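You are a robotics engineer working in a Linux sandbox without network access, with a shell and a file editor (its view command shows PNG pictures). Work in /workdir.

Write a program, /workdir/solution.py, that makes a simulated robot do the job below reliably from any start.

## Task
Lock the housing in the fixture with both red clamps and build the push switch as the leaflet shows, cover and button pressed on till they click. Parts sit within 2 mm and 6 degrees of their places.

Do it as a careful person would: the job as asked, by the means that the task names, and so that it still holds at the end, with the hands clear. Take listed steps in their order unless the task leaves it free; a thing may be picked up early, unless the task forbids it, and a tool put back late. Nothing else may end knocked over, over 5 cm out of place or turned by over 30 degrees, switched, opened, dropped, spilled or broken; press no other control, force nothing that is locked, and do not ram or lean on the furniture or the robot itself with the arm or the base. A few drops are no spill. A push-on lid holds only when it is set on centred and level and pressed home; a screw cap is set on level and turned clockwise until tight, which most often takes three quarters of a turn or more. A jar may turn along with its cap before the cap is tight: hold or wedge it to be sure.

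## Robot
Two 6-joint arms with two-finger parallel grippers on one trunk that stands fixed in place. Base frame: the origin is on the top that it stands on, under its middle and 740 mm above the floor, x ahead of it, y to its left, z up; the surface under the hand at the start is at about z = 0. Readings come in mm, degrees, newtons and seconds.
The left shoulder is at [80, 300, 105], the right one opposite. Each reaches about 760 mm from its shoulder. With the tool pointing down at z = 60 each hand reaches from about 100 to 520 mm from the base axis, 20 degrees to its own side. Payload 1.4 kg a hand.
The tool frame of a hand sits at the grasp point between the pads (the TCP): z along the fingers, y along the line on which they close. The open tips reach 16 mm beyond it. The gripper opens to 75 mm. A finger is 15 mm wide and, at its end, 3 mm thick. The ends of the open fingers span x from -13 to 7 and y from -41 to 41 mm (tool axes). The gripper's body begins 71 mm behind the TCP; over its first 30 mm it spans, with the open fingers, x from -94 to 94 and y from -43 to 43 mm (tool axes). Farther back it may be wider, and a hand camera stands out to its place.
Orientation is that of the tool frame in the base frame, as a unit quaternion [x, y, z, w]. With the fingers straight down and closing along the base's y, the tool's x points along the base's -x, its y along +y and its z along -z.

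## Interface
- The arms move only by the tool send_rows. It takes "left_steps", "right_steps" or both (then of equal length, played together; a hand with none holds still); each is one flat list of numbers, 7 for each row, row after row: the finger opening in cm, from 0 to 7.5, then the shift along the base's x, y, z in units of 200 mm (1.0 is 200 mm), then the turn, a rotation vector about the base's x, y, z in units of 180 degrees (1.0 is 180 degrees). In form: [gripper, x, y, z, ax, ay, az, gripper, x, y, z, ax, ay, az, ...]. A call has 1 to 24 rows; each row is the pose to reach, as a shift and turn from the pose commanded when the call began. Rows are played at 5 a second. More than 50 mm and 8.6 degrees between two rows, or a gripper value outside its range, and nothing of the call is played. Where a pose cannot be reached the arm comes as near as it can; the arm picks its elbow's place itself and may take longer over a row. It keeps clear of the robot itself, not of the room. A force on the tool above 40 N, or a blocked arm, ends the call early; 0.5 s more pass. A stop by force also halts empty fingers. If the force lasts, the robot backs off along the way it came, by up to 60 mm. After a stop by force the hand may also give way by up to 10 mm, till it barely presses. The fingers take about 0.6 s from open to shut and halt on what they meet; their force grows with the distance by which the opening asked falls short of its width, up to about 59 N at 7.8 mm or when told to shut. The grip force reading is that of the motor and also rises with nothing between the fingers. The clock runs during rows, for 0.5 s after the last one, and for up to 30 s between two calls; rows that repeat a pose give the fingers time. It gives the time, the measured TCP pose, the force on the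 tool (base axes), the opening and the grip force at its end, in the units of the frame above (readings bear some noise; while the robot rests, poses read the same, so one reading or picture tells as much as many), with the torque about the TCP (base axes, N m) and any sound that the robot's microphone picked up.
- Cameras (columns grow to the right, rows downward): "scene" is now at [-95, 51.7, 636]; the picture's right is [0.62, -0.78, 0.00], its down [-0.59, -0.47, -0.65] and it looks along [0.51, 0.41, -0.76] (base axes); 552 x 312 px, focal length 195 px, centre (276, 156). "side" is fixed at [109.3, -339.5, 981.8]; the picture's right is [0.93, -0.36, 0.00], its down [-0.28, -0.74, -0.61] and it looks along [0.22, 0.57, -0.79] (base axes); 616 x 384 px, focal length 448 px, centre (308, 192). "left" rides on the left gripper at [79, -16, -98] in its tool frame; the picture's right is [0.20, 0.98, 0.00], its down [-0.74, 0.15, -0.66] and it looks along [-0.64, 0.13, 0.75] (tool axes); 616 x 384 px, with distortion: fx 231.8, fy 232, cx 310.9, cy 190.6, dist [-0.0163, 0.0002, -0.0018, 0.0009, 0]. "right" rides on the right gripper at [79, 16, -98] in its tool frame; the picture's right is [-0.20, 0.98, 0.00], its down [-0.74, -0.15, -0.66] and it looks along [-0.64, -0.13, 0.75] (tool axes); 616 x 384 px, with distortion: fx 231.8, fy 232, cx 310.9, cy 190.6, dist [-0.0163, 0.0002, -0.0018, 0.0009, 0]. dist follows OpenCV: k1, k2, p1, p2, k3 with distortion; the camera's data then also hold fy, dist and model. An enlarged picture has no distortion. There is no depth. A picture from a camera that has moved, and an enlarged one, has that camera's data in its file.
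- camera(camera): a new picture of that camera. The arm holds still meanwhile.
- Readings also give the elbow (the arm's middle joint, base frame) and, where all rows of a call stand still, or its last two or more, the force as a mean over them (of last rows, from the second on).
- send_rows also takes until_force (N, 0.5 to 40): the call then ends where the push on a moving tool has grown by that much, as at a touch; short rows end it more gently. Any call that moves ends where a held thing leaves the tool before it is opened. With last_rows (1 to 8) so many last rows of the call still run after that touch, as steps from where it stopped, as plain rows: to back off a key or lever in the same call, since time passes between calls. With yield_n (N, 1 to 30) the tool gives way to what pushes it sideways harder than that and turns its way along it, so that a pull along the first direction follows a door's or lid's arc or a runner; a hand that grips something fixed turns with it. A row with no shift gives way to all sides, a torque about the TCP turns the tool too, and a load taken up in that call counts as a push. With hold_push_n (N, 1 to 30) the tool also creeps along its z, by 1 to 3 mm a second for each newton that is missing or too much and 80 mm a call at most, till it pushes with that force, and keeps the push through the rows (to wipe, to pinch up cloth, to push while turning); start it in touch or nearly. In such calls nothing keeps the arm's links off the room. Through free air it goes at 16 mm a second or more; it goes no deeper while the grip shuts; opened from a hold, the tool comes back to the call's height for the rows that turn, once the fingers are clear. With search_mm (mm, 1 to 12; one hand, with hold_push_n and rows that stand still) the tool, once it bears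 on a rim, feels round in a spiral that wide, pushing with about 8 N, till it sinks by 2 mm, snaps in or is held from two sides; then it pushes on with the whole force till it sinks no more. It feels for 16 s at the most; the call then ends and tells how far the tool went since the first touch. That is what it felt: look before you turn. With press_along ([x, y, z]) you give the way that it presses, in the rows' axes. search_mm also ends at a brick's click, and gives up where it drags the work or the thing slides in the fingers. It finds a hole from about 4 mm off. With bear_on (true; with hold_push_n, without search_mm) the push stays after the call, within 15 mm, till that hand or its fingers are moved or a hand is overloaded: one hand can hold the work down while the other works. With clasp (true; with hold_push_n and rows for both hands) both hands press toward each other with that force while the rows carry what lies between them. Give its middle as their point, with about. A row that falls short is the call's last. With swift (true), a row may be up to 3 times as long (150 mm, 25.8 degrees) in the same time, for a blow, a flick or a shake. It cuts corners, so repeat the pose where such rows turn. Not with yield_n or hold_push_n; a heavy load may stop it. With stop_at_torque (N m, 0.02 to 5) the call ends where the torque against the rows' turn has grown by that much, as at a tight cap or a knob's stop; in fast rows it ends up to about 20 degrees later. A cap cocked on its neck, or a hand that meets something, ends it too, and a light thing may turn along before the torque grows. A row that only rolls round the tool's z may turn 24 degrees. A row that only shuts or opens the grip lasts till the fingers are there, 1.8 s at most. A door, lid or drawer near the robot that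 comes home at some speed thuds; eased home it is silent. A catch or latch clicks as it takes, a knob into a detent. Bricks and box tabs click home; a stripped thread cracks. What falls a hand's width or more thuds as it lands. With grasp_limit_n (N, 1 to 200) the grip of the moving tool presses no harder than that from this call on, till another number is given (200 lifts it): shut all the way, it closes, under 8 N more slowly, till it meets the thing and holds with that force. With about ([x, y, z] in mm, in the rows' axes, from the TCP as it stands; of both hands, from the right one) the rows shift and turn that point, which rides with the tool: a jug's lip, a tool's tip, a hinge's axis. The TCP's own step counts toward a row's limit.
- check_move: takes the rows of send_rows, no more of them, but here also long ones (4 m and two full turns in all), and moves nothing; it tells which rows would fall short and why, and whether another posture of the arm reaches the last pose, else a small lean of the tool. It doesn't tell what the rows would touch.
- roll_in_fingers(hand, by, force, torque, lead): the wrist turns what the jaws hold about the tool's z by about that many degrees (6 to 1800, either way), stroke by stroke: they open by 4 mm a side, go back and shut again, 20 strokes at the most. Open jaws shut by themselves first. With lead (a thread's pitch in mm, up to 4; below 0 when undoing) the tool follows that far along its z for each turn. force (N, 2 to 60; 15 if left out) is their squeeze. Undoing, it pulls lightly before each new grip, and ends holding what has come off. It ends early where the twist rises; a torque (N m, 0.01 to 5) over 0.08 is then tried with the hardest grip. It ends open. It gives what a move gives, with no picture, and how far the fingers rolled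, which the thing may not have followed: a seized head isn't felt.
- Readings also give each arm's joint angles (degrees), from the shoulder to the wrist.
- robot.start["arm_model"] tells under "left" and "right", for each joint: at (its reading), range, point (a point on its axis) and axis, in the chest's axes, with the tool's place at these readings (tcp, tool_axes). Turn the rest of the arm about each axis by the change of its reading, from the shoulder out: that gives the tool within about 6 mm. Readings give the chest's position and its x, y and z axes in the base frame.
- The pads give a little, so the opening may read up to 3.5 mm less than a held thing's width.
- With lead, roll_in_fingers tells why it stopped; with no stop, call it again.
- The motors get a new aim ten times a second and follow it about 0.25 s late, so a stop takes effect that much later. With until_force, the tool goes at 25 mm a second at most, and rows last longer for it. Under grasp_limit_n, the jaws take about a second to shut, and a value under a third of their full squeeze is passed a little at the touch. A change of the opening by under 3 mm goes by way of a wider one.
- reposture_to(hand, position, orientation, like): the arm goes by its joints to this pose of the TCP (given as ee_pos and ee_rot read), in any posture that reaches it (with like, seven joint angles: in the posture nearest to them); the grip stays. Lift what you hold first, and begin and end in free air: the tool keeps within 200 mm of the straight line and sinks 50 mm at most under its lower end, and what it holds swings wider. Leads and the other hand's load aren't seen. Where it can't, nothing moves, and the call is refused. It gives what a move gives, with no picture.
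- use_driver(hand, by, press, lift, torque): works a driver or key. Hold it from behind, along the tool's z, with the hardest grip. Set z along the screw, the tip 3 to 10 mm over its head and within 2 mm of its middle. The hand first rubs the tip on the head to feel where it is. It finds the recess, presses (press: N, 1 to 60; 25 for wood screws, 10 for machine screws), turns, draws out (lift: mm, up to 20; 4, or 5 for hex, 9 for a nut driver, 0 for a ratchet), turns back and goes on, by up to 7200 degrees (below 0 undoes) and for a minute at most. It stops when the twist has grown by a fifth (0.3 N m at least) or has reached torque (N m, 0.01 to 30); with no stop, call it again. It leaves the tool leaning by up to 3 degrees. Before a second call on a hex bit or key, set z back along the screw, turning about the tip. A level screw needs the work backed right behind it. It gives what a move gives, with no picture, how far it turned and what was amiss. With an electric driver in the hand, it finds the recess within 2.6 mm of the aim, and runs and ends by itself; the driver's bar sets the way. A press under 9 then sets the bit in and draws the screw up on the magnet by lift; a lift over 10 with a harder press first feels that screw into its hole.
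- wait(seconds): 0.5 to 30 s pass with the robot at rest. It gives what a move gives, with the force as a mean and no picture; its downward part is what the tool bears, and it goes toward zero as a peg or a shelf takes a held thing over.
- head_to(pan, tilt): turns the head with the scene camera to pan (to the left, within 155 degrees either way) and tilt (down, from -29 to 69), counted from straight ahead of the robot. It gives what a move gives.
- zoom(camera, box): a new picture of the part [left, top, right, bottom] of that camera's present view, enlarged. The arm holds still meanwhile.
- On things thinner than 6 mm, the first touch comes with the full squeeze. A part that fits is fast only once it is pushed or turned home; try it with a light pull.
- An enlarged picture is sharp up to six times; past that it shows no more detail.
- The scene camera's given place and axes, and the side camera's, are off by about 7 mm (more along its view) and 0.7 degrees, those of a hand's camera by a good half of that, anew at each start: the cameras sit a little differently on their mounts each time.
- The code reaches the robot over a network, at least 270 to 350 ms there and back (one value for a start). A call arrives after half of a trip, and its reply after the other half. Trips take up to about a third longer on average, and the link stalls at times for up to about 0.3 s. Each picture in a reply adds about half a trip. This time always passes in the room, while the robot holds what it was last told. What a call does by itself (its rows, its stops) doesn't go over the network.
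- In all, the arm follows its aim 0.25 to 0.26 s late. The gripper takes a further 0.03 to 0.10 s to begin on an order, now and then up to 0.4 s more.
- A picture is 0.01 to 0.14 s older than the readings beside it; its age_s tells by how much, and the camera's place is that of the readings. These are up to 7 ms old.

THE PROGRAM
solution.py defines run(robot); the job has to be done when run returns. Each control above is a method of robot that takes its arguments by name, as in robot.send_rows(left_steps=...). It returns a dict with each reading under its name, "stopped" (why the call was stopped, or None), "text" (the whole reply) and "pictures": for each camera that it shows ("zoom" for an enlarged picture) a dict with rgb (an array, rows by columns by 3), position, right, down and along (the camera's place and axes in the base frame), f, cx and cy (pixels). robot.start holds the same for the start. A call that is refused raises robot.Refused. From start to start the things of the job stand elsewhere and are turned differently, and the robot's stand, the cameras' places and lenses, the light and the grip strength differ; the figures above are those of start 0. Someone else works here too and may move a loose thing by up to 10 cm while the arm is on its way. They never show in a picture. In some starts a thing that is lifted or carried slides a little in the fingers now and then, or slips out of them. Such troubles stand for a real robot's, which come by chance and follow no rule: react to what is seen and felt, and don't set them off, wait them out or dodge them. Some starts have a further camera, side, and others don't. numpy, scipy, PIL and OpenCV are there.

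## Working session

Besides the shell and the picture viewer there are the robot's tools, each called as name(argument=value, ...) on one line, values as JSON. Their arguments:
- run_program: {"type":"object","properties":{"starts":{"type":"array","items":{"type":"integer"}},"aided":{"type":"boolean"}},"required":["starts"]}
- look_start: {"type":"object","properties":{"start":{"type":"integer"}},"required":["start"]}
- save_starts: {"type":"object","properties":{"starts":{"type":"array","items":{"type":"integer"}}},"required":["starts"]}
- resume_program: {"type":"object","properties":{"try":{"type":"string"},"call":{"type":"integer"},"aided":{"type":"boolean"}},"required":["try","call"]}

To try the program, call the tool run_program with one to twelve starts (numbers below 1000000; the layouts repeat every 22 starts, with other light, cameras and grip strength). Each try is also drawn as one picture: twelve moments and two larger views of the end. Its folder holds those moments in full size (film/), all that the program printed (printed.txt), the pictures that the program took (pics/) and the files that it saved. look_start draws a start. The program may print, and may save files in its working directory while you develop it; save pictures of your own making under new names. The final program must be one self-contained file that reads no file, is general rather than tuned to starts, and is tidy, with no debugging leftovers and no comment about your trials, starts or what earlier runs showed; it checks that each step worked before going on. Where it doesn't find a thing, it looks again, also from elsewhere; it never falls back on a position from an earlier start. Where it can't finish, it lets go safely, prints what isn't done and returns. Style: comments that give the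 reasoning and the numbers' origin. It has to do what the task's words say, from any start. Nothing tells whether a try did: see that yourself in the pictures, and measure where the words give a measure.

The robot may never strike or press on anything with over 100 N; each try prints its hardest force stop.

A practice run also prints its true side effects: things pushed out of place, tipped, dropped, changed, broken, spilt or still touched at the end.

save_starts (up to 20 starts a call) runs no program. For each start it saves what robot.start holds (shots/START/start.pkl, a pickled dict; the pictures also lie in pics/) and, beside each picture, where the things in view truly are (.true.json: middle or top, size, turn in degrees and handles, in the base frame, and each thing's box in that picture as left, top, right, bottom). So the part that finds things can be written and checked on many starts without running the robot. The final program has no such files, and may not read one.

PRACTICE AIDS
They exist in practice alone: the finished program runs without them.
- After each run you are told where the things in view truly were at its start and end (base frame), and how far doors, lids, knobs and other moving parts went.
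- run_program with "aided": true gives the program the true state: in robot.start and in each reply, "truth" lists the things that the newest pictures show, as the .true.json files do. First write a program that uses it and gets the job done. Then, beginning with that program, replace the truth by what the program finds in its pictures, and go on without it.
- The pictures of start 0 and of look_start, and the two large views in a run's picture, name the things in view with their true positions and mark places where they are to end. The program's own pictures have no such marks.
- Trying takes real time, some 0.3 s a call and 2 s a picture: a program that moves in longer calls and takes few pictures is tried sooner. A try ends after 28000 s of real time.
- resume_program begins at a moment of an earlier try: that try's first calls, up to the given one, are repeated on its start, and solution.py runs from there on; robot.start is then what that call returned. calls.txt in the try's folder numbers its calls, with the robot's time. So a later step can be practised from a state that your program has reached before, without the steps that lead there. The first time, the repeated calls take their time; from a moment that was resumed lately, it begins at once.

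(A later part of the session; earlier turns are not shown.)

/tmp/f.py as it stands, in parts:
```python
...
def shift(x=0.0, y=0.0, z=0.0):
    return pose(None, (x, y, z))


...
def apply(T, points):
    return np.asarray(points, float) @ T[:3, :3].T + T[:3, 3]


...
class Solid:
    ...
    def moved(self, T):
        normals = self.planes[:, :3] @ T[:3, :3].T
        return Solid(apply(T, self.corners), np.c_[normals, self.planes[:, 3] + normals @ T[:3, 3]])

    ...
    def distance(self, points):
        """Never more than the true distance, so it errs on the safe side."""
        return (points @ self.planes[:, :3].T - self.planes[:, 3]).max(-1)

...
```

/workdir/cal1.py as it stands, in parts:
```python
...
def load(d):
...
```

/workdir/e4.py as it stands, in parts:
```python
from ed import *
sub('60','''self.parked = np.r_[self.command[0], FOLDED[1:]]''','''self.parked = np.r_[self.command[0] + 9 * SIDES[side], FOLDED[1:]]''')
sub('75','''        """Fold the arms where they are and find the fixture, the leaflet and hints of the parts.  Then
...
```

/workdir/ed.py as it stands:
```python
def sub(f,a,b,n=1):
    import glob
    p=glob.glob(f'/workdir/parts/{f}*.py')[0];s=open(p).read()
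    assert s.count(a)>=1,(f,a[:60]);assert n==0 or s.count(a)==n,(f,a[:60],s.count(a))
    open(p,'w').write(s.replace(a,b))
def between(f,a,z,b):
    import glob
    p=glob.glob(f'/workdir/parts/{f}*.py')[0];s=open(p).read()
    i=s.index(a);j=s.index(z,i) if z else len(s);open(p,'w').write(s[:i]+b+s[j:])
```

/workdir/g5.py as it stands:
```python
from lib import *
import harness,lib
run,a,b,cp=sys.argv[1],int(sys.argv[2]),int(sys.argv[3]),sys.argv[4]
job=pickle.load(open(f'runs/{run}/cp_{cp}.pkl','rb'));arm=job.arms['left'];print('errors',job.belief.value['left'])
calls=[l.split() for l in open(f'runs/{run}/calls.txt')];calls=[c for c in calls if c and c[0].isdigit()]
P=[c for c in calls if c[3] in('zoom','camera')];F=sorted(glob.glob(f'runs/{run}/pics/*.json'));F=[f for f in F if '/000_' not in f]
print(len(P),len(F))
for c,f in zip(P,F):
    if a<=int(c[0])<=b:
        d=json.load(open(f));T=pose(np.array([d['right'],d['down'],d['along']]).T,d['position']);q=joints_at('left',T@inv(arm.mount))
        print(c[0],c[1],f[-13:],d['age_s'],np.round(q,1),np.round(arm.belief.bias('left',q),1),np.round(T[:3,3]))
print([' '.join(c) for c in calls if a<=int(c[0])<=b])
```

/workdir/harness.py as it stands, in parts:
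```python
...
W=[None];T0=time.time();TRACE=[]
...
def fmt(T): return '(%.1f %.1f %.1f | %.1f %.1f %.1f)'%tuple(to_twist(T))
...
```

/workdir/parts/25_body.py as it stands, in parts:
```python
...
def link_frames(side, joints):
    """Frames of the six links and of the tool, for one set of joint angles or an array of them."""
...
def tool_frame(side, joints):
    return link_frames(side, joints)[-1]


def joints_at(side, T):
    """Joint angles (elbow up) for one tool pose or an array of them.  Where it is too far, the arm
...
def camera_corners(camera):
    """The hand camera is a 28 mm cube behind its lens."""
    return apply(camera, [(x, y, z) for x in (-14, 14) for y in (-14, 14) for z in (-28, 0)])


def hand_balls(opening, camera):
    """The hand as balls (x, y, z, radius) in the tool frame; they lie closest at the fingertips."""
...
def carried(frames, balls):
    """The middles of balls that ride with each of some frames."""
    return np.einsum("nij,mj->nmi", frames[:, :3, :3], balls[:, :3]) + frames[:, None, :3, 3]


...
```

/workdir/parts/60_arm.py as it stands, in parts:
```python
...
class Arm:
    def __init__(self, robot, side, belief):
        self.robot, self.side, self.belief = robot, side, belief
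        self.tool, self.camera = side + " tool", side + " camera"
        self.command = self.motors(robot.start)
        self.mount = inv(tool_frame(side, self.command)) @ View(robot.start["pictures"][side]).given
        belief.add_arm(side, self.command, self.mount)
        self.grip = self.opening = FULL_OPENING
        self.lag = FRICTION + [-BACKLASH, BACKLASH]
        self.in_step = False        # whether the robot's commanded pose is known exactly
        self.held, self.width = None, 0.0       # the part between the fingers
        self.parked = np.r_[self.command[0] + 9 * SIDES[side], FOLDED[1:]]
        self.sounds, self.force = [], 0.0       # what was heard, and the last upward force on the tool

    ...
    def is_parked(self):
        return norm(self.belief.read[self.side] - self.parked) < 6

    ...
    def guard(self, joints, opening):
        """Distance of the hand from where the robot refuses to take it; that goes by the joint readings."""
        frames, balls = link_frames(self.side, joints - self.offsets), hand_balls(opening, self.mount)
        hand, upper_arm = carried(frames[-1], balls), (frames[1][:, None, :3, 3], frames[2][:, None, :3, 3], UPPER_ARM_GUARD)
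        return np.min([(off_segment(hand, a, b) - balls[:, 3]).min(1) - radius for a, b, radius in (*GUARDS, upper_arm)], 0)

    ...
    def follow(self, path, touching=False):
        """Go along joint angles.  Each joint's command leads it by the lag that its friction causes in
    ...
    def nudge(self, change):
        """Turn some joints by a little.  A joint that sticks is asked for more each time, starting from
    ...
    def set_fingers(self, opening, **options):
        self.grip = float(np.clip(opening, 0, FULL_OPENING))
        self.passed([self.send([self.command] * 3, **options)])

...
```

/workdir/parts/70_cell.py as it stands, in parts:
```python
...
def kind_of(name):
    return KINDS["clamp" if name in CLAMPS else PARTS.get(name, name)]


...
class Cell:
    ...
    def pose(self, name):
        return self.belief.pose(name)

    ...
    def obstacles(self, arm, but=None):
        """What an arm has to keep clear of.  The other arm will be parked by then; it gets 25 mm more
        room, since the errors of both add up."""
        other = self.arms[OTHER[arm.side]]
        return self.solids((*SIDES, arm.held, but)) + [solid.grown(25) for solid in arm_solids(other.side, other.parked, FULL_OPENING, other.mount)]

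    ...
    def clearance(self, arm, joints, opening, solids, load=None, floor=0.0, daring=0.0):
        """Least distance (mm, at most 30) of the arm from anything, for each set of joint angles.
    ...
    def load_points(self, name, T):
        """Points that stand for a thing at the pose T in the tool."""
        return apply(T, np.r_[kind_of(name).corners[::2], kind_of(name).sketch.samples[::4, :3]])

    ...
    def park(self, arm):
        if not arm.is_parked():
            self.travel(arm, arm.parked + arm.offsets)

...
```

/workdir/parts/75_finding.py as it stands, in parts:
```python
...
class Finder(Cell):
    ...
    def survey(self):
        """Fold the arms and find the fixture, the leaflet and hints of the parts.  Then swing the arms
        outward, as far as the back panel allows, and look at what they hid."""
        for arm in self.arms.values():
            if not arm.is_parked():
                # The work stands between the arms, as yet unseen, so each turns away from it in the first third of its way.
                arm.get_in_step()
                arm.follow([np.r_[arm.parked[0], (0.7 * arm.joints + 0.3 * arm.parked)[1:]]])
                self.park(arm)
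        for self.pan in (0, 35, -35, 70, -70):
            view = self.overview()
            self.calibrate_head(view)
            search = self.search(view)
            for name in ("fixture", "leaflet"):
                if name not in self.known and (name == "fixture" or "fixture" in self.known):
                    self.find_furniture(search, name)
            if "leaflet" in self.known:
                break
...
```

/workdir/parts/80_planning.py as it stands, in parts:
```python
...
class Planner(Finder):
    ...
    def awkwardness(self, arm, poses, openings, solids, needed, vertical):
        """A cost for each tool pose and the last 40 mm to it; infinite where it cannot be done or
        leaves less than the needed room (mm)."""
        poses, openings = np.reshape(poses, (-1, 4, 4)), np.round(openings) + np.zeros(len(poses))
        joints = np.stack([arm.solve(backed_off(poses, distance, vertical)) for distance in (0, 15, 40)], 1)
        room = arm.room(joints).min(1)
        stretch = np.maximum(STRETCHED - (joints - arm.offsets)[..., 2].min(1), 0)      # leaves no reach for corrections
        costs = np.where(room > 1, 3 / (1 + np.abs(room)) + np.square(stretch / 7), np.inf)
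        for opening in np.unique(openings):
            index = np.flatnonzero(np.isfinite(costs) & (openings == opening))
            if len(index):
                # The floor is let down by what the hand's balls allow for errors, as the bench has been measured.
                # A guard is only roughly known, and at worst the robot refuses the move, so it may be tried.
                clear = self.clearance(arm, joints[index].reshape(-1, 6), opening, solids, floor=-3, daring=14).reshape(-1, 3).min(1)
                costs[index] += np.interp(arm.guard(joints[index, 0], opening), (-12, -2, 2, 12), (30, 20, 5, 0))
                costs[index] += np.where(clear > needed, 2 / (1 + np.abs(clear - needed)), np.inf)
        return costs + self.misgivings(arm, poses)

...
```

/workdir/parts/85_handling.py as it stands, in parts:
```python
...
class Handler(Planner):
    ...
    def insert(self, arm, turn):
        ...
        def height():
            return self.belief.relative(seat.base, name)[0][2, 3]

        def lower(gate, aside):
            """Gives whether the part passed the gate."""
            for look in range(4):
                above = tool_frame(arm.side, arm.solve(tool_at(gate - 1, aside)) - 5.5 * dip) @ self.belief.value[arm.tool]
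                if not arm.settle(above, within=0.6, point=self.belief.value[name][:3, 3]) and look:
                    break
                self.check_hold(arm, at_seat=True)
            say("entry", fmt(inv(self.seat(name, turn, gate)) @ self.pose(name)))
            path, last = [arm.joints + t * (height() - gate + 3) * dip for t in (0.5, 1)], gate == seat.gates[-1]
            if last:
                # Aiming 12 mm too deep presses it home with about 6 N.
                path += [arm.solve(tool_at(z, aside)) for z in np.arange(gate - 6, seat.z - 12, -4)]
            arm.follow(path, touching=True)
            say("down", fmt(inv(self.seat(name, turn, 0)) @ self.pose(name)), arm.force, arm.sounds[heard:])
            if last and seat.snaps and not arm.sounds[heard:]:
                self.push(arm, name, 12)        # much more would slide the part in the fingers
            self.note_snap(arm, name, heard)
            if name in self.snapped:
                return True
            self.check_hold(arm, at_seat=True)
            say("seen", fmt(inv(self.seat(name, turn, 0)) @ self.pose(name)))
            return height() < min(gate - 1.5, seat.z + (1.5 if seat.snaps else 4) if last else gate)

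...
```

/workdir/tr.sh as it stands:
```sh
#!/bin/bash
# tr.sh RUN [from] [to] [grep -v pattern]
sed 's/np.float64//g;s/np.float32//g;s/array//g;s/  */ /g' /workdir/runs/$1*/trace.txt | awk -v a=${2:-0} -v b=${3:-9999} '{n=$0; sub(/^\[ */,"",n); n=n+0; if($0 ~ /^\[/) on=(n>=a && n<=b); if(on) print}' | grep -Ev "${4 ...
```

View /workdir/runs/049_start78/fits/247.jpg

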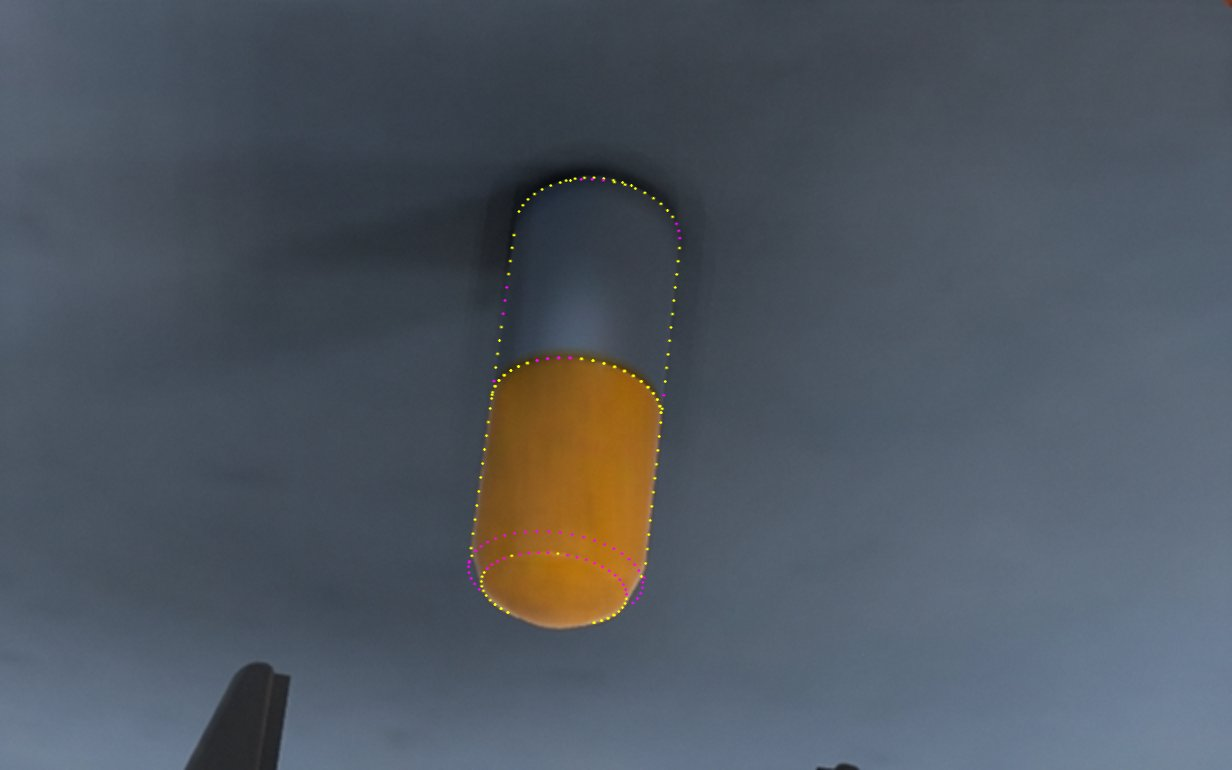

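View /workdir/runs/049_start78/film/09_545s.png

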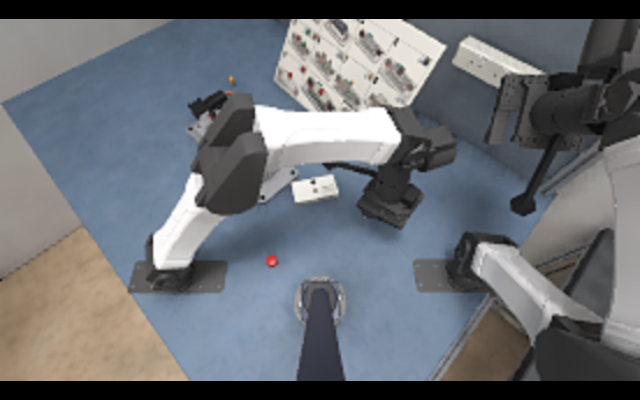

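```bash
cd /workdir && cat parts/25_body.py; sed -n 1,60p parts/30_models.py
```

```text
# ======================================================================================
# The robot's build.  Lengths are those of robot.start["arm_model"]; joints count from the upright
# upper arm, the level forearm and the hand that points straight down.
# ======================================================================================

SIDES = {"left": 1, "right": -1}
OTHER = {"left": "right", "right": "left"}
UPPER_ARM, FOREARM, WRIST = 264.0, (245.0, 60.0), 74.0
TOOL_OFFSET = np.array([44.0, 0.0, 166.3])          # from the wrist to the TCP, in tool axes
DOWN = np.diag([-1.0, 1.0, -1.0])
JOINT_AXES = (2, 1, 1, 1, 0, 2)
# The ranges less 2 degrees; shoulder and elbow also keep the arm well away from its singular postures.
JOINT_LOW = np.array([-148, -52, -67, -178, -88, -118.0])
JOINT_HIGH = np.array([148, 118, 85, -2, 88, 118.0])
STRETCHED = -45                                     # from this elbow angle on, only 18 mm of reach are left
FOLDED = np.array([0, -44, 22, -22, 0, 0.0])        # the hand is then 220 mm up, close to its shoulder
TIP = 15.4                                          # the fingertips lie this far beyond the TCP
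FULL_OPENING = 75.0


def shoulder(side):
    return np.array([60.0, 300.0 * SIDES[side], 105.0])


def reach_of(points):
    """Level distance from the nearer shoulder."""
    return np.min([np.linalg.norm((points - shoulder(side))[..., :2], axis=-1) for side in SIDES], 0)


def link_frames(side, joints):
    """Frames of the six links and of the tool, for one set of joint angles or an array of them."""
    angles = np.radians(np.asarray(joints, float))
    origins = (shoulder(side), (20, 0, 0), (0, 0, UPPER_ARM), (FOREARM[0], 0, FOREARM[1]), (0, 0, -WRIST), (0, 0, 0))
    frames, T = [], np.eye(4)
    for j, (axis, origin) in enumerate(zip(JOINT_AXES, origins)):
        a, b = (axis + 1) % 3, (axis + 2) % 3
        step = np.tile(pose(None, origin), angles.shape[:-1] + (1, 1))
        step[..., a, a] = step[..., b, b] = np.cos(angles[..., j])
        step[..., b, a] = np.sin(angles[..., j])
        step[..., a, b] = -step[..., b, a]
        T = T @ step
        frames.append(T)
    return frames + [T @ pose(DOWN, DOWN @ TOOL_OFFSET)]


def tool_frame(side, joints):
    return link_frames(side, joints)[-1]


def joints_at(side, T):
    """Joint angles (elbow up) for one tool pose or an array of them.  Where it is too far, the arm
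    is stretched toward it, which puts the elbow beyond its range."""
    R = T[..., :3, :3]
    w = T[..., :3, 3] - R @ TOOL_OFFSET - shoulder(side)
    heading = np.arctan2(w[..., 1], w[..., 0])
    c, s = np.cos(heading)[..., None], np.sin(heading)[..., None]
    M = R @ DOWN
    ahead, aside = c * M[..., 0, :] + s * M[..., 1, :], c * M[..., 1, :] - s * M[..., 0, :]
    pitch = np.arctan2(ahead[..., 2], M[..., 2, 2])
    r = np.hypot(w[..., 0], w[..., 1]) + WRIST * np.sin(pitch) - 20
    z = w[..., 2] + WRIST * np.cos(pitch)
    fore = np.hypot(*FOREARM)
    span = np.clip(np.hypot(r, z), 20, UPPER_ARM + fore - 1e-6)
    lean = np.pi / 2 - np.arctan2(z, r) - np.arccos((span ** 2 + UPPER_ARM ** 2 - fore ** 2) / (2 * span * UPPER_ARM))
    elbow = (np.pi / 2 + np.arctan2(FOREARM[1], FOREARM[0])
             - np.arccos((UPPER_ARM ** 2 + fore ** 2 - span ** 2) / (2 * UPPER_ARM * fore)))
    return np.degrees(np.stack([heading, lean, elbow, pitch - lean - elbow, np.arcsin(np.clip(-aside[..., 2], -1, 1)),
                                np.arctan2(aside[..., 0], aside[..., 1])], -1))


def joint_room(joints):
    """Degrees left to the nearest end of a joint."""
    return np.minimum(joints - JOINT_LOW, JOINT_HIGH - joints).min(-1)


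# Cross-sections of a finger as (z, x of its back edge, thickness); its straight edge lies at x = 6.
FINGER = ((TIP, -6, 2.8), (-10, -26, 7.3), (-22, -42, 12.5), (-52, -95, 27))


def finger_section(section, opening, finger):
    z, back, thickness = section
    return [(x, finger * (opening / 2 + t), z) for x in (6, back) for t in (0, thickness)]


def finger_solids(opening):
    return [hull(finger_section(a, opening, finger) + finger_section(b, opening, finger))
            for finger in (-1, 1) for a, b in zip(FINGER, FINGER[1:])]


def finger_shape(opening):
    """The edges near the fingertips that a hand camera sees as an outline."""
    shape = Shape(1.0)
    for finger in (-1, 1):
        cap, tip, kink, front, heel, back = (np.array([x, finger * (opening / 2 + t), z]) for x, t, z in (
            (6.45, 0.94, 14.43), (5.87, 2.82, 15.06), (5.96, 7.14, -9.24), (6, 0, 15.35), (-5.9, 0, 15.2), (-26, 0, -10.46)))
        for a, b, normal in ((cap, tip, (1, 0, 0)), (tip, kink, (1, 0, 0)),
                             (front, heel, (0, -finger, 0)), (heel, back, (0, -finger, 0))):
            shape.edge(a, b, normal, normal)
    return shape


def camera_corners(camera):
    """The hand camera is a 28 mm cube behind its lens."""
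    return apply(camera, [(x, y, z) for x in (-14, 14) for y in (-14, 14) for z in (-28, 0)])


def hand_balls(opening, camera):
    """The hand as balls (x, y, z, radius) in the tool frame; they lie closest at the fingertips."""
    zs, backs, thicknesses = np.array(FINGER)[::-1].T
    points = []
    for z in (TIP, 12, 8, 3, -3, -10, -20, -31, -42, -52):
        back, thickness = np.interp(z, zs, backs), np.interp(z, zs, thicknesses)
        for x in np.linspace(back, 6, 3 if z > -15 else 5):
            points += [(x, finger * (opening / 2 + t), z) for finger in (-1, 1) for t in (0, thickness)]
    rail = max(50, opening / 2 + 33)
    points += [(x, y, z) for x in (-98, -46, 6) for y in (-rail, 0, rail) for z in (-55, -85)]
    points += list(camera_corners(camera))
    balls = [(*p, 0) for p in points] + [(x, camera[1, 3] * (x + 44) / 123, -115, 9) for x in (0, 25, 50)]
    balls = np.array(balls + [(-44, 0, z, 34) for z in (-110, -140, -166, -200, -240)])
    balls[:, 3] += 0.05 * np.maximum(np.linalg.norm(balls[:, :3] - (0, 0, TIP), axis=1) - 30, 0)    # for 3 degrees of error
    return balls


def carried(frames, balls):
    """The middles of balls that ride with each of some frames."""
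    return np.einsum("nij,mj->nmi", frames[:, :3, :3], balls[:, :3]) + frames[:, None, :3, 3]


# Balls round the forearm, in its own frame.
FOREARM_BALLS = np.array([(0, 0, 0, 48)] + [(x, 0, 60, 42) for x in (45, 95, 145, 195, 245)], float)


def arm_solids(side, joints, opening, camera):
    """One arm as convex bodies, as it hides things and stands in the other arm's way."""
    _, upper, fore, wrist, _, _, tool = link_frames(side, joints)
    rail = max(50, opening / 2 + 33)
    hand = finger_solids(opening) + [block((-98, 8), (-rail, rail), (-90, -52)), block((-78, -10), (-34, 34), (-200, -85)),
                                     block((-20, 85), sorted((0, 1.4 * camera[1, 3])), (-124, -106)), hull(camera_corners(camera))]
    return [solid.moved(tool) for solid in hand] + [
        block((-36, 36), (-38, 38), (-30, UPPER_ARM + 36)).moved(upper),
        block((-36, 275), (-38, 38), (15, 98)).moved(fore), block((-42, 70), (-42, 42), (-120, 30)).moved(wrist)]


def column(x, y, radius, bottom, top):
    turns = np.radians(np.arange(0, 360, 30))
    return hull([(x + radius * np.cos(a), y + radius * np.sin(a), z) for a in turns for z in (bottom, top)])


# The pole that leans back from the origin up to the head, and the arms' bases with their plates.
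STAND = [column(0, 0, 52, 0, 14), column(0, 0, 44, 0, 60),
         hull(np.r_[column(0, 0, 24, 0, 1).corners, column(-140, 0, 24, 450, 451).corners]),
         *[column(65, y, 50, 0, 142) for y in (-300, 300)], *[block((23, 97), (y - 101, y + 101), (0, 4)) for y in (-300, 300)]]
# The robot refuses to bring a hand into these capsules (two ends and a radius).
# They were measured with check_move and are right to about 5 mm.
GUARDS = [((0, 0, 0), (0, 0, 35), 54), ((0, 0, 0), (-140, 0, 450), 34),
          *[((67, y - 76, 41), (67, y + 76, 41), 34) for y in (-300, 300)]]
UPPER_ARM_GUARD = 37
# ======================================================================================
# The things of the job.  Sizes were measured in close pictures of the hand cameras.
# Each frame has its origin under the middle of the thing.  In the built switch all are turned like
# the fixture: x from the left clamp to the right one, y to the back, where the teal sensor sits.
# ======================================================================================

NEST_FLOOR, NEST_TOP = 62.0, 68.7       # heights of the fixture's nest
HOUSING_TOP = 22.0
CLAMP_PIVOT = 83.0                      # from the middle of the nest


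def clamp_pose(end, angle):
    """Pose in the fixture of the left (end -1) or right (+1) clamp; it is open at 0 and shut at 90."""
    return upright(end * CLAMP_PIVOT, 0, -end * angle)


def clamp_shape():
    shape = Shape(1.5)
    shape.body(box(7.8, 29.6, 2), 78, 100.2, bevel=1.2, at=shift(y=-0.9))
    nose = [(-7.9, 9.8), (-7.9, -9.9), (-4.95, -26.7), (4.95, -26.7), (7.9, -9.9), (7.9, 9.8)]
    shape.slab([(x, y, 78) for x, y in nose], 6.0)
    return shape


def fixture_shape():
    shape = Shape(4.0)
    shape.body(box(330, 122, 8), 0, 12.2, bevel=0.5)
    shape.body(box(208, 104, 10), 50, 61.7, bevel=0.5)
    shape.body(box(146.5, 76, 6), 61.7, NEST_TOP, bevel=0.5)
    shape.pocket(box(132.8, 56.8, key=12.2), 1.5, shift(z=NEST_TOP))
    shape.body(box(32, 12, 2), 66.7, 78.7, bevel=1.5, at=shift(-30, 45))
    for y in (-1, 1):
        for x in (-1, 0, 1):
            shape.mark(disc(2.1, 12), shift(45 * x, 33.45 * y, 68.9))
        for x in (-1, 1):
            shape.mark(disc(4.05, 12), shift(92 * x, 40 * y, 62.3))
            shape.mark(disc(5, 12), shift(153 * x, 49.5 * y, 12.7))
    # Uprights, motor and cable get no edges; they only hide things and stand in the way.
    for inner, outer in ((-104, -122), (104, 126)):
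        shape.solids.append(hull([(x, y * half, z) for x in (inner, outer) for y in (-1, 1)
                                  for half, z in ((47, 0), (22, 67))]))
    shape.solids += [block((-104, 104), (-38, 38), (0, 50)), block((-182, -122), (-21, 21), (18, 61)),
                     block((-172, -143), (21, 84), (24, 56)), block((-166, -150), (84, 119), (0, 46))]
    return shape


def plates_shape():
    """The arms' base plates, in the base frame.  They are the landmarks for the head camera."""
    shape = Shape(2.5)
    for y in (-300, 300):
        shape.body(box(70, 200, 5), 0, 2, at=shift(60, y))
        for x, along in product((40, 80), (-90, -50, 50, 90)):
            shape.mark(disc(3.2, 12), shift(x, y + along, 1))
    return shape


def leaflet_shape():
    """An A3 sheet that leans back over its own foot."""
    shape = Shape(14.0)
    shape.slab([(-210, -96, 3), (210, -96, 3), (210, 51, 265), (-210, 51, 265)], 2.0)
```

```bash
cd /workdir && python3 g5.py 049_start78 244 258 245; cat > h8.py <<'E'
from lib import *
import harness
job=pickle.load(open('runs/049_start78/cp_245.pkl','rb'));arm=job.arms['left']
print(fmt(job.pose('fixture')),fmt(job.pose('lamp')),fmt(job.pose('leaflet')))
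q=np.array([-8,58,-55,-28,18,35.])
for name in ['fixture','leaflet','housing']:
    S=[s.moved(job.pose(name)) for s in kind_of(name).shape.solids]
    balls=hand_balls(32,arm.mount);fr=link_frames('left',q[None])
    P=np.concatenate([carried(fr[-1],balls),carried(fr[2],FOREARM_BALLS)],1)[0];r=np.r_[balls[:,3],FOREARM_BALLS[:,3]]
    d=np.array([s.distance(P)-r for s in S]);i,j=np.unravel_index(d.argmin(),d.shape);print(name,d.min(),i,j,np.round(P[j]),np.round(balls[j]) if j<len(balls) else 'fore')
print([np.round(f[0,:3,3]) for f in fr])
print(np.round(apply(fr[-1][0],camera_corners(arm.mount))))
job=pickle.load(open('runs/049_start78/cp_250.pkl','rb'));arm=job.arms['left'];print(arm.joints,arm.force)
E
python3 h8.py; grep -n "^\[249\]" runs/049_start78/trace.txt | cut -c1-600
```

```text
errors [ 0.06  1.91 -1.43  2.8   0.49 -0.41 -0.1   0.14  0.38 -0.08]
117 117
245 604.0 283_zoom.json 0.112 [-22.4  10.4   0.2 -25.1  -5.6 -20.4] [ 0.1  1.3 -0.7  3.   0.5 -0.4] [289. 227. 208.]
247 613.1 286_zoom.json 0.106 [ -7.6  57.1 -55.3 -30.2  17.7  35.7] [ 0.1  0.8 -0.6  3.1  0.5 -0.4] [536. 176. 113.]
254 634.0 293_zoom.json 0.126 [ -1.3  51.4 -44.  -39.1 -12.4 -20.4] [ 0.1  0.8 -0.6  3.1  0.5 -0.4] [512. 302. 110.]
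257 638.8 296_zoom.json 0.135 [ -2.   55.9 -47.2 -40.7 -11.  -18.3] [ 0.1  0.7 -0.6  3.1  0.5 -0.4] [524. 292.  88.]
['244 603.6 s send_rows', '245 604.0 s zoom', '246 612.7 s send_rows', '247 613.1 s zoom', '248 616.3 s send_rows', '249 617.4 s send_rows', '250 621.2 s send_rows', '251 622.7 s reposture_to', '252 629.0 s send_rows', '253 633.6 s send_rows', '254 634.0 s zoom', '255 636.4 s send_rows', '256 638.4 s send_rows', '257 638.8 s zoom', '258 641.3 s send_rows']
(379.0 209.0 -0.1 | -0.1 -0.1 -134.7) (631.7 264.0 0.0 | 0.0 0.0 1.7) (556.7 -67.2 -0.0 | -0.0 0.0 -139.8)
fixture 25.096386191175327 9 70 [602. 258.  65.] [  6.  16. -10.   0.]
leaflet 78.76261503368391 1 85 [628. 223.  80.] [ -5. -28. -20.   1.]
housing 78.34620936390476 0 174 [494. 165.  99.] [ 109.   -9. -110.    7.]
[array([ 60., 300., 105.]), array([ 80., 297., 105.]), array([302., 266., 245.]), array([547., 232., 292.]), array([578., 227., 225.]), array([578., 227., 225.]), array([619., 249.,  59.])]
[[513. 144. 102.]
 [533. 161.  93.]
 [517. 152. 128.]
 [538. 169. 119.]
 [494. 165.  99.]
 [515. 182.  90.]
 [499. 173. 125.]
 [520. 190. 116.]]
[ -7.86  64.21 -62.68 -14.3   19.22  39.47] -2.0
309:[249]   TEXT send_rows stopped in row 1 (left hand): the force on the tool passed its limit at 40 N (the readings are from after the stop); the commanded pose is now the measured one stopped in row 1 (left hand): the force on the tool passed its limit at 40 N (the readings are from after the stop); the commanded pose is now the measured one
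310:[249] SETBACK the left arm reports: stopped in row 1 (left hand): the force on the tool passed its limit at 40 N (the readings are from after the stop); the commanded pose is now the measured one 
```

```bash
cd /workdir && cp -r parts parts_bak_ctx10 && python3 - <<'E'
from ed import *
sub('60',"self.parked = np.r_[self.command[0] + 9 * SIDES[side], FOLDED[1:]]","self.parked = np.r_[self.command[0], FOLDED[1:]]")
between('75',"            if not arm.is_parked():\n                # The work","        for self.pan in","""            arm.set_fingers(4)      # the work is as yet unseen, and nearly shut fingers sweep less room
            self.park(arm)
""")
sub('85',"""            arm.follow(path, touching=True)
            say("down\"""","""            arm.follow(path, touching=True)
            for _ in range(0 if last else 3):
                if height() > gate - 2:     # friction may have stopped the shoulder short
                    arm.nudge((height() - gate + 3) * dip)
            say("down\"""")
sub('80',"np.square(stretch / 7)","np.square(stretch / 6)")
E
W=240 ./tr.sh 049_start80 285 335 "hints|inspect| fit "; cat runs/049_start80/printed.txt
```

```text
[286] settle (0.0 0.3 -1.3 | -0.5 -2.8 -0.3) -> (0.6 0.3 0.3 | -0.6 -0.5 0.4) in 2
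[287] entry (-0.2 -0.5 3.8 | 0.5 -1.1 -0.0)
[288] down (-0.9 -0.0 5.9 | -0.2 1.2 0.3) 10.1 []
[289] seen (-0.6 0.0 5.9 | -0.6 1.9 -0.2)
[293] seat green terminal (-0.2 0.3 -1.7 | 0.0 0.5 -0.6)
[293] ADVANCE first cord grip clock 695.6
[293] choice first cord grip 2.5 ('left', '(0.0 3.9 32.0 | 116.4 116.4 -20.5)', '(0.0 0.0 0.0 | 0.0 0.0 0.0)', (42.0))
[293] route left [-84. 36. -16. -31. 17. 54.] 2 18.8s
[297] settle (-0.2 -0.3 -4.8 | 0.2 0.3 -0.9) -> (2.5 1.2 0.3 | -0.2 0.3 -0.3) in 2
[302] settle (1.6 3.0 2.7 | -0.2 0.4 0.5) -> (-1.3 1.0 -1.1 | 0.2 -0.4 0.2) in 3
[307] settle (-1.3 1.1 -1.5 | 0.4 -0.2 0.2) -> (-1.0 1.3 -1.3 | 0.3 -0.2 0.3) in 4
[308] closed 21.0 22.0 22.0
[310] ADVANCE first cord grip clock 743.8
[310] deliver first cord grip 1.3219718705154215 inf False
[310] route left [-11. 13. -4. -25. -11. -33.] None 12.0s
[310] SETBACK no free way for the left arm 
[312] ADVANCE first cord grip clock 758.9
[312] deliver first cord grip 5.28962722097644 inf False
[312] route left [-11. 13. -4. -25. -11. -33.] None 18.6s
[312] SETBACK no free way for the left arm 
[314] ADVANCE first cord grip clock 776.2
[314] deliver first cord grip 9.34355447261262 15.891182998376339 (100.0 -100.0 0.0 | 0.0 0.0 0.0)
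[314] route left [-11. 13. -3. -26. -11. -33.] 3 16.6s
[320] settle (5.3 1.9 19.3 | -1.1 -2.2 1.1) -> (0.9 0.2 1.4 | 0.2 0.1 0.3) in 3
[323] settle (0.1 0.2 1.6 | 0.4 -0.0 0.4) -> (-0.3 0.4 -1.0 | -0.2 -0.1 0.5) in 2
[324] settle (-1.0 0.0 -1.0 | -0.1 -0.1 0.5) -> (-1.0 0.0 -1.0 | -0.1 -0.1 0.5) in 0
[324] entry (0.0 0.3 3.2 | -0.7 -0.2 0.4)
[325] down (-0.5 0.8 8.8 | -0.2 -0.0 0.3) 12.6 []
[326] seen (-0.4 1.0 8.8 | 0.3 -0.0 0.6)
[330] seat first cord grip (0.1 -0.0 -0.1 | -0.3 0.1 -179.9)
[330] ADVANCE second cord grip clock 826.4
[330] choice second cord grip 1.9 ('left', '(0.0 2.0 31.7 | 122.0 122.0 -10.7)', '(0.0 0.0 0.0 | 0.0 0.0 0.0)', (42.0))
[330] route left [-45. 32. -10. -31. 1. 5.] 2 0.3s
[333] settle (0.5 7.2 -0.2 | 0.5 0.1 -0.8) -> (0.1 0.9 -1.3 | -0.4 -0.1 0.4) in 1
setback: the right arm reports: stopped in row 3 (right hand): the force on the tool passed its limit at 40 N (the readings are from after the stop); the commanded pose is now the measured one
setback: something is in the right arm's way
setback: no free way for the left arm
setback: no free way for the left arm
the switch is built and clamped
```

```bash
cd /workdir && W=220 ./tr.sh 049_start73 0 900 "hints| fit | settle |FIND|plates|deliver|entry|down|seen|closed|seat" | head -150; cat runs/049_start73/printed.txt
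```

```text
[ 2] route left [ 9. -44. 22. -22. 0. 0.] 1 0.1s
[ 5] route right [ 3. -44. 22. -22. 0. 0.] 1 0.1s
[ 17] route left [ 55. -44. 22. -22. 0. 0.] 1 0.3s
[ 31] route left [-27. -23. 15. -12. -2. 85.] 1 0.2s
[ 33] route left [-11. 9. -0. -14. -1. 50.] 1 0.1s
[ 35] route left [-43. 10. -2. -14. -0. -3.] 1 0.1s
[ 37] route left [-38. 9. -1. -14. 0. -54.] 1 0.1s
[ 39] route left [ 10. 34. -10. -58. 4. -85.] 1 0.2s
[ 41] inspect orange terminal [610. 457. 12.] 1 ((0.82), (0.86), (0.58), '(616.6 463.3 1.9 | -0.4 -0.7 114.3)')
[ 41] inspect orange terminal [625. 469. 12.] 1 ((0.82), (0.86), (0.41), '(616.6 463.3 1.9 | -0.4 -0.7 114.3)')
[ 41] route left [-26. -5. 27. -27. 1. -52.] 2 0.2s
[ 43] inspect green terminal [279. 238. 12.] 1 ((0.8), (0.83), (0.55), '(278.8 231.1 -1.5 | -0.0 0.5 132.7)')
[ 43] inspect green terminal [288. 226. 12.] 1 ((0.8), (0.83), (1.63), '(278.8 231.1 -1.5 | -0.0 0.5 132.7)')
[ 43] route left [-113. -11. 36. -16. -2. -50.] 2 1.1s
[ 44] TEXT send_rows None left hand out of reach, approached as far as the arm can: row 21 (row 21: the arm would meet the robot's body; short by 4.0 mm and 1.0 degrees)
[ 44] SETBACK the left arm reports: out of reach 
[ 45] route left [-83. -19. 38. -24. 1. -49.] 3 1.1s
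[ 47] inspect cover [122. 144. 10.] 1 ((0.91), (0.95), (0.23), '(107.7 135.1 -0.2 | -1.1 -0.9 -143.2)')
[ 47] inspect cover [ 54. 234. 10.] 1 None
[ 47] route left [ 15. 34. -21. -33. 1. -84.] 2 0.6s
[ 49] inspect lamp [530. 490. 24.] 1 ((0.66), (0.89), (1.55), '(532.4 489.4 -1.4 | 0.3 0.4 -2.8)')
[ 49] inspect lamp [541. 485. 7.] 2 ((0.28), (0.67), (0.07), '(558.3 471.4 4.0 | 47.9 -95.3 -94.9)')
[ 49] route left [-12. 52. -40. -46. 3. -85.] 1 0.0s
[ 51] inspect housing [704. 234. 7.] 1 ((0.73), (0.77), (0.23), '(699.9 237.9 1.5 | 0.5 -0.6 -84.0)')
[ 51] inspect housing [596. 153. 7.] 1 ((0.33), (0.54), (0.11), '(614.8 125.8 -1.0 | -0.2 -0.3 28.4)')
[ 51] inspect housing [681. 252. 41.] 5 ((0.69), (0.69), (0.06), '(697.5 248.1 21.1 | 120.2 133.5 0.1)')
[ 51] inspect housing [596. 180. 41.] 5 ((0.79), (0.76), (0.2), '(598.8 144.7 27.7 | -30.1 112.5 -113.4)')
[ 51] inspect housing [702. 232. 6.] 5 ((0.69), (0.7), (0.11), '(697.5 248.0 21.0 | -133.6 120.5 -0.8)')
[ 51] FOUND housing (698.5 238.0 0.0 | 0.0 -0.0 -84.0)
[ 51] route left [ -1. 25. -8. -23. 1. -83.] 1 0.1s
[ 53] inspect contact unit [454. 348. 9.] 1 ((0.69), (0.72), (0.22), '(448.1 345.5 -0.5 | 0.3 -0.2 -34.0)')
[ 53] inspect contact unit [442. 333. 9.] 1 ((0.69), (0.72), (0.23), '(448.1 345.5 -0.5 | 0.3 -0.2 -34.0)')
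[ 53] inspect contact unit [454. 348. 17.] 6 ((0.37), (0.74), (0.03), '(447.7 348.1 31.8 | 53.0 171.6 -3.2)')
[ 53] inspect contact unit [397. 288. 17.] 6 None
[ 53] FOUND contact unit (447.7 345.4 -0.0 | 0.0 -0.0 -34.0)
[ 53] route left [-93. 41. -34. -13. 1. -84.] 2 0.9s
[ 56] inspect first cord grip [ 79. -158. 12.] 1 ((0.69), (0.71), (1.4), '(84.4 -157.8 1.6 | -0.6 0.1 62.2)')
[ 56] inspect first cord grip [ 84. -201. 12.] 1 None
[ 56] inspect first cord grip [ 77. -160. 9.] 3 ((0.5), (0.75), (0.01), '(83.8 -157.8 24.4 | 92.0 -152.2 -2.0)')
[ 56] FOUND first cord grip (83.8 -157.1 0.0 | -0.0 0.0 62.2)
[ 56] route left [-85. 31. -16. -6. -1. -83.] 1 0.0s
[ 58] inspect second cord grip [120. -29. 12.] 1 ((0.63), (0.66), (1.29), '(129.0 -28.1 1.2 | 0.2 0.1 38.9)')
[ 58] inspect second cord grip [125. -25. 9.] 3 ((0.51), (0.74), (0.02), '(138.7 -20.3 14.0 | 105.8 36.6 -103.6)')
[ 58] FOUND second cord grip (128.9 -28.4 0.0 | 0.0 0.0 38.9)
[ 58] explore [120. 420. 0.] 0.694525573005558
[ 58] route left [ 52. -34. 34. -5. 1. -79.] 2 0.7s
[ 61] explore [-20. 400. 0.] 0.5966937049451304
[ 61] route left [117. -35. 34. -5. 1. -78.] 1 0.1s
[ 63] explore [500. 220. 0.] 0.5944098596254129
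[ 63] route left [-14. 13. -0. -33. 1. -86.] 1 0.2s
[ 66] route left [ 55. -44. 22. -21. 1. 3.] 1 0.3s
[ 78] route left [-91. 2. 29. -7. 5. 49.] 1 0.2s
[ 80] inspect button [ 32. 180. 8.] 1 ((0.89), (0.95), (1.84), '(27.4 181.4 -1.8 | -0.1 -0.0 -0.4)')
[ 80] inspect button [ 56. 135. 8.] 1 ((0.24), (0.5), (0.74), '(59.4 128.6 0.0 | 0.0 -0.0 1.9)')
[ 80] FOUND button (26.9 181.3 -0.0 | 0.0 -0.0 -0.4)
[ 80] ADVANCE housing clock 212.4
[ 80] choice housing 15.9 ('left', '(-18.0 -14.3 28.7 | -104.1 104.1 37.9)', '(0.0 0.0 0.0 | 0.0 0.0 0.0)', (30.0))
[ 80] stroke housing -4.34973052209356 ('left', '(724.2 232.7 34.0 | -86.9 115.8 -38.0)', ([ -1., 67., -55., -54., -3., 76.]), ([-98.67, 35.91, 0. ]), ([10.21, 35. , 22.54]))
[ 80] route left [ -1. 65. -55. -54. -3. 76.] 2 0.8s
[ 87] raked (0.7 10.6 14.7 | -0.6 -0.4 -0.1) -0.4 (723.2 231.4 34.0 | -87.0 115.7 -37.9) (723.2 231.4 34.0 | -87.0 115.7 -37.9)
[ 88] ADVANCE housing clock 240.9
[ 88] route left [ 4. 34. -15. -38. -2. 84.] 1 0.1s
[ 90] inspect housing [601. 248. 7.] 1 ((0.78), (0.82), (0.47), '(610.7 237.6 -0.0 | 1.0 -0.7 -29.9)')
[ 90] inspect housing [599. 273. 12.] 1 ((0.31), (0.54), (0.18), '(579.4 255.6 -1.0 | 0.8 0.3 -29.5)')
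[ 90] FOUND housing (609.4 236.8 -0.0 | 0.0 -0.0 -29.9)
[ 90] ADVANCE housing clock 243.3
[ 90] choice housing 12.0 ('left', '(-5.7 0.0 23.8 | 0.0 150.0 0.0)', '(0.0 0.0 0.0 | 0.0 0.0 0.0)', (75.0))
[ 90] stroke housing -3.4067991748083895 ('left', '(665.7 232.4 36.1 | -134.1 100.9 -25.4)', ([ -2., 68., -65., -23., -0., 108.]), ([-75., 0., 0.]), ([55.85, 26.37, 21.65]))
[ 90] route left [ -3. 45. -29. -44. -14. -24.] 3 0.4s
[103] ADVANCE housing clock 276.3
[103] route left [ 31. -4. 36. -48. -26. -57.] 2 0.3s
[110] ADVANCE housing clock 294.7
[110] choice housing 1.0 ('left', '(0.0 0.0 22.9 | 0.0 180.0 0.0)', '(0.0 0.0 0.0 | 0.0 0.0 0.0)', (75.0))
[110] route left [ 14. 15. 16. -30. 0. -43.] 2 0.2s
[121] ADVANCE housing clock 314.3
[121] route left [-41. 5. 13. -18. -0. -94.] None 30.2s
[121] SETBACK no free way for the left arm 
[123] ADVANCE housing clock 338.9
[123] route left [-41. 5. 13. -18. -0. -94.] 2 1.5s
[141] ADVANCE left clamp clock 374.5
[141] route left [-21. 21. -11. -10. -0. -23.] 2 0.1s
[148] TEXT send_rows None heard: click
[149] turned (-84.0 -1.5 -0.0 | 0.7 0.7 90.5) [8.8, -0.8, 2.8] ['heard: click']
[153] clamp left clamp 89.7399940250365
[153] ADVANCE right clamp clock 401.8
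[153] route left [-48. 14. -2. -13. 0. 4.] 2 0.2s
[160] TEXT send_rows None heard: click
[161] turned (86.0 -0.1 -0.1 | 1.6 -0.9 -90.8) [3.2, -8.2, 3.1] ['heard: click']
[165] clamp right clamp 89.94808720641005
[165] ADVANCE contact unit clock 428.3
[165] choice contact unit 1.0 ('left', '(-0.0 -0.0 31.4 | 127.3 -127.3 -0.0)', '(0.0 0.0 0.0 | 0.0 0.0 0.0)', (46.0))
[165] route left [ 11. 34. -16. -18. 0. 45.] 3 0.3s
[177] ADVANCE contact unit clock 453.0
[177] route left [-34. 14. -3. -10. 0. -11.] 2 0.5s
[190] ADVANCE orange terminal clock 486.1
[190] choice orange terminal 11.3 ('left', '(0.0 5.7 32.3 | 110.4 110.4 -29.6)', '(0.0 0.0 0.0 | 0.0 0.0 0.0)', (42.0))
[190] route left [ 15. 51. -40. -41. 4. 8.] 3 0.8s
[193] SETBACK the orange terminal is not where it was 
[194] ADVANCE orange terminal clock 509.3
[194] route left [ 22. 44. -32. -32. -2. 84.] 1 0.3s
[196] inspect orange terminal [642. 418. 12.] 1 ((0.87), (0.93), (1.8), '(650.5 424.8 -0.6 | 0.1 -0.1 115.8)')
[196] inspect orange terminal [669. 427. 12.] 1 ((0.28), (0.49), (0.01), '(660.0 425.8 -2.4 | 0.3 -0.2 24.6)')
[196] inspect orange terminal [613. 462. 12.] 1 None
[196] FOUND orange terminal (650.4 424.6 -0.0 | 0.0 -0.0 115.8)
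[196] ADVANCE orange terminal clock 514.8
[196] choice orange terminal 13.1 ('left', '(0.0 7.3 31.7 | 104.1 104.1 -37.9)', '(0.0 0.0 0.0 | 0.0 0.0 0.0)', (42.0))
[196] route left [ 9. 47. -28. -58. 10. 13.] 3 0.5s
[208] ADVANCE orange terminal clock 538.4
[208] route left [ 19. 3. 36. -79. -12. -14.] 2 0.3s
[215] ADVANCE orange terminal clock 552.5
[215] choice orange terminal 1.2 ('left', '(-0.0 -0.0 31.4 | 180.0 -0.0 0.0)', '(0.0 0.0 0.0 | 0.0 0.0 0.0)', (48.0))
[215] route left [ 8. 31. -8. -23. 0. -98.] 2 0.7s
[224] ADVANCE orange terminal clock 570.5
[224] route left [-18. 10. 1. -11. -0. 64.] 2 0.5s
[234] ADVANCE green terminal clock 595.2
[234] choice green terminal 2.4 ('left', '(3.9 -0.0 32.5 | -177.3 0.0 31.3)', '(0.0 0.0 0.0 | 0.0 0.0 0.0)', (48.0))
[234] route left [-14. -18. 46. -45. -11. -32.] 2 0.5s
[244] ADVANCE green terminal clock 615.4
[244] route left [-42. 2. 8. -12. 19. 87.] 2 0.9s
[255] ADVANCE first cord grip clock 641.7
[255] choice first cord grip 7.8 ('left', '(0.0 5.7 31.8 | 110.4 110.4 -29.6)', '(0.0 0.0 0.0 | 0.0 0.0 0.0)', (42.0))
[255] route left [-94. 33. -10. -35. 27. 63.] 2 0.5s
[261] SETBACK the left arm would come too near to the robot's body 
[263] ADVANCE first cord grip clock 658.2
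[263] choice first cord grip 10.6 ('left', '(0.0 5.7 31.8 | 110.4 110.4 -29.6)', '(0.0 0.0 0.0 | 0.0 0.0 0.0)', (42.0))
[263] route left [-94. 33. -10. -35. 27. 64.] 2 2.2s
[267] SETBACK the left arm would come too near to the robot's body 
[269] ADVANCE first cord grip clock 671.8
[269] choice first cord grip 11.5 ('left', '(5.7 -0.0 31.8 | -173.9 0.0 46.6)', '(0.0 0.0 0.0 | 0.0 0.0 0.0)', (28.0))
[269] route left [-82. 24. 4. -53. -16. -31.] 3 1.6s
[282] ADVANCE first cord grip clock 698.1
[282] route left [-71. 4. 29. -64. 5. 9.] 2 0.2s
[289] ADVANCE first cord grip clock 712.0
[289] choice first cord grip 1.2 ('left', '(-0.0 -2.0 31.7 | -122.0 122.0 10.7)', '(0.0 0.0 0.0 | 0.0 0.0 0.0)', (42.0))
[289] route left [-70. 27. -3. -25. -10. -80.] 2 0.2s
[298] ADVANCE first cord grip clock 729.0
[298] route left [-27. 12. -2. -19. -4. -17.] 2 0.7s
[311] ADVANCE second cord grip clock 764.4
[311] choice second cord grip 1.3 ('left', '(0.0 -0.0 30.9 | 127.3 127.3 0.0)', '(0.0 0.0 0.0 | 0.0 0.0 0.0)', (42.0))
[311] route left [-75. 24. 3. -27. -0. 24.] 3 0.4s
[321] ADVANCE second cord grip clock 784.3
[321] route left [-39. 19. -10. -8. -1. -5.] 2 1.0s
[333] ADVANCE lamp clock 825.6
[333] choice lamp 2.1 ('left', '(-3.9 0.0 36.5 | 0.0 160.0 0.0)', '(0.0 0.0 0.0 | 0.0 0.0 0.0)', (32.0))
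[333] route left [ 23. 44. -31. -32. -9. -24.] 2 0.3s
[344] ADVANCE lamp clock 857.6
[344] route left [-32. -1. 12. -31. -4. -12.] 2 0.6s
[371] ADVANCE cover clock 936.3
[371] choice cover 5.3 ('left', '(2.0 -0.0 22.2 | -179.3 0.0 15.7)', '(0.0 0.0 0.0 | 0.0 0.0 0.0)', (75.0))
[371] route left [-71. -21. 49. -25. 10. 108.] 3 0.5s
setback: the left arm reports: out of reach
setback: no free way for the left arm
setback: the orange terminal is not where it was
setback: the left arm would come too near to the robot's body
setback: the left arm would come too near to the robot's body
setback: no free way for the left arm
the switch is built and clamped
```

```bash
cd /workdir && cat > h8.py <<'E'
from lib import *
import harness
class Dummy: n=0
harness.W[0]=Dummy();harness.TRACE.append(sys.stdout)
for path,goal in (('runs/049_start73/cp_121.pkl',[-41,5,13,-18,0,-94]),('runs/049_start80/cp_310.pkl',[-11,13,-4,-25,-11,-33])):
    job=pickle.load(open(path,'rb'));arm=job.arms['left'];arm.in_step=True
    solids=job.obstacles(arm);load=job.load_points(arm.held,job.belief.value[arm.held])
    def room(j):
        o=max(arm.opening,arm.grip)
        return np.c_[job.clearance(arm,j,o,solids,load,daring=100),job.clearance(arm,j,o,[],load,TALLEST_PART,daring=100),arm.guard(j,o)]
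    ends=np.array([arm.joints,goal]);print(np.round(ends),fmt(arm.T),room(ends),arm.room(ends),sep='\n')
    for z in (5,10,20,40,90,150):
        q=joints_at('left',shift(z=z)@tool_frame('left',ends));print(z,np.round(q),np.round(room(q),1).tolist(),arm.room(q))
    for n in job.known: print(n,np.round(job.pose(n)[:3,3]),end='; ')
E
python3 h8.py
```

```text
[[ 14.  15.  16. -31.   0. -43.]
 [-41.   5.  13. -18.   0. -94.]]
(339.6 400.2 46.0 | -45.7 -173.3 0.9)
[[ 24.27 -15.73 136.89]
 [ 10.99  30.   163.64]]
[29.54 16.97]
5 [[ 14.  15.  15. -29.   0. -43.]
 [-41.   5.  12. -17.   0. -94.]] [[29.3, -10.7, 136.2], [11.7, 30.0, 163.4]] [28.44 15.84]
10 [[ 14.  14.  14. -28.   0. -43.]
 [-41.   5.  11. -16.   0. -94.]] [[30.0, -5.7, 135.6], [13.3, 30.0, 163.1]] [27.34 14.71]
20 [[ 14.  14.  13. -26.   0. -43.]
 [-41.   5.   9. -13.   0. -94.]] [[30.0, 4.3, 134.3], [17.1, 30.0, 162.4]] [25.14 12.44]
40 [[ 14.  13.   9. -22.   0. -43.]
 [-41.   5.   4.  -9.   0. -94.]] [[30.0, 24.3, 131.7], [30.0, 30.0, 160.4]] [20.71  7.87]
90 [[ 14.  13.  -2. -10.   0. -43.]
 [-41.   7. -10.   3.   0. -94.]] [[30.0, 30.0, 123.5], [30.0, 30.0, 149.4]] [ 9.45 -3.95]
150 [[ 14.  15. -19.   4.   0. -43.]
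 [-41.  14. -33.  19.   0. -94.]] [[30.0, 30.0, 103.8], [30.0, 30.0, 112.6]] [ -5.07 -20.46]
green terminal [278. 232.  -0.]; left clamp [372. 197.  -0.]; leaflet [523. -12.   0.]; second cord grip [128. -28.   0.]; orange terminal [614. 462.  -0.]; right clamp [255.  80.   0.]; housing [340. 400.  25.]; contact unit [447. 345.  -0.]; first cord grip [  84. -157.    0.]; button [ 26. 181.  -0.]; cover [108. 137.   0.]; lamp [531. 488.  -0.]; fixture [314. 138.   0.]; [[-83.  36. -18. -29.  15.  55.]
 [-11.  13.  -4. -25. -11. -33.]]
(122.8 -147.8 51.4 | 37.4 156.5 -6.3)
[[ 16.9  -15.37  41.63]
 [ 16.48  30.   148.72]]
[29.93 25.67]
5 [[-83.  36. -19. -28.  15.  55.]
 [-11.  13.  -5. -24. -11. -33.]] [[13.4, -10.4, 42.5], [21.5, 30.0, 147.5]] [28.84 24.51]
10 [[-83.  36. -20. -27.  15.  55.]
 [-11.  13.  -7. -23. -11. -33.]] [[10.0, -5.4, 43.4], [26.5, 30.0, 146.2]] [27.74 23.33]
20 [[-83.  36. -23. -25.  15.  55.]
 [-11.  14.  -9. -20. -11. -33.]] [[9.9, 4.6, 45.9], [30.0, 30.0, 143.3]] [25.5  20.95]
40 [[-83.  36. -28. -20.  15.  55.]
 [-11.  15. -15. -15. -11. -33.]] [[6.1, 24.6, 54.2], [30.0, 30.0, 136.2]] [20.79 16.05]
90 [[-83.  40. -45.  -6.  15.  55.]
 [-11.  20. -34.  -1. -11. -33.]] [[-0.6, 30.0, 68.0], [30.0, 30.0, 104.7]] [6.83 2.16]
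150 [[-83.  50. -76.  15.  15.  55.]
 [-11.  36. -76.  24. -11. -33.]] [[-2.4, 30.0, 66.5], [30.0, 30.0, 30.4]] [-14.4  -23.59]
green terminal [353. 189.  67.]; left clamp [440. 267.   0.]; leaflet [591.  -5.  -0.]; second cord grip [351.  10.   0.]; orange terminal [400. 237.  69.]; right clamp [323. 149.   0.]; housing [381. 208.  62.]; contact unit [377. 213.  69.]; button [ 209. -175.    0.]; first cord grip [ 126. -150.   21.]; cover [192.  25.   0.]; lamp [712. 477.   0.]; fixture [381. 208.   0.]; 
```

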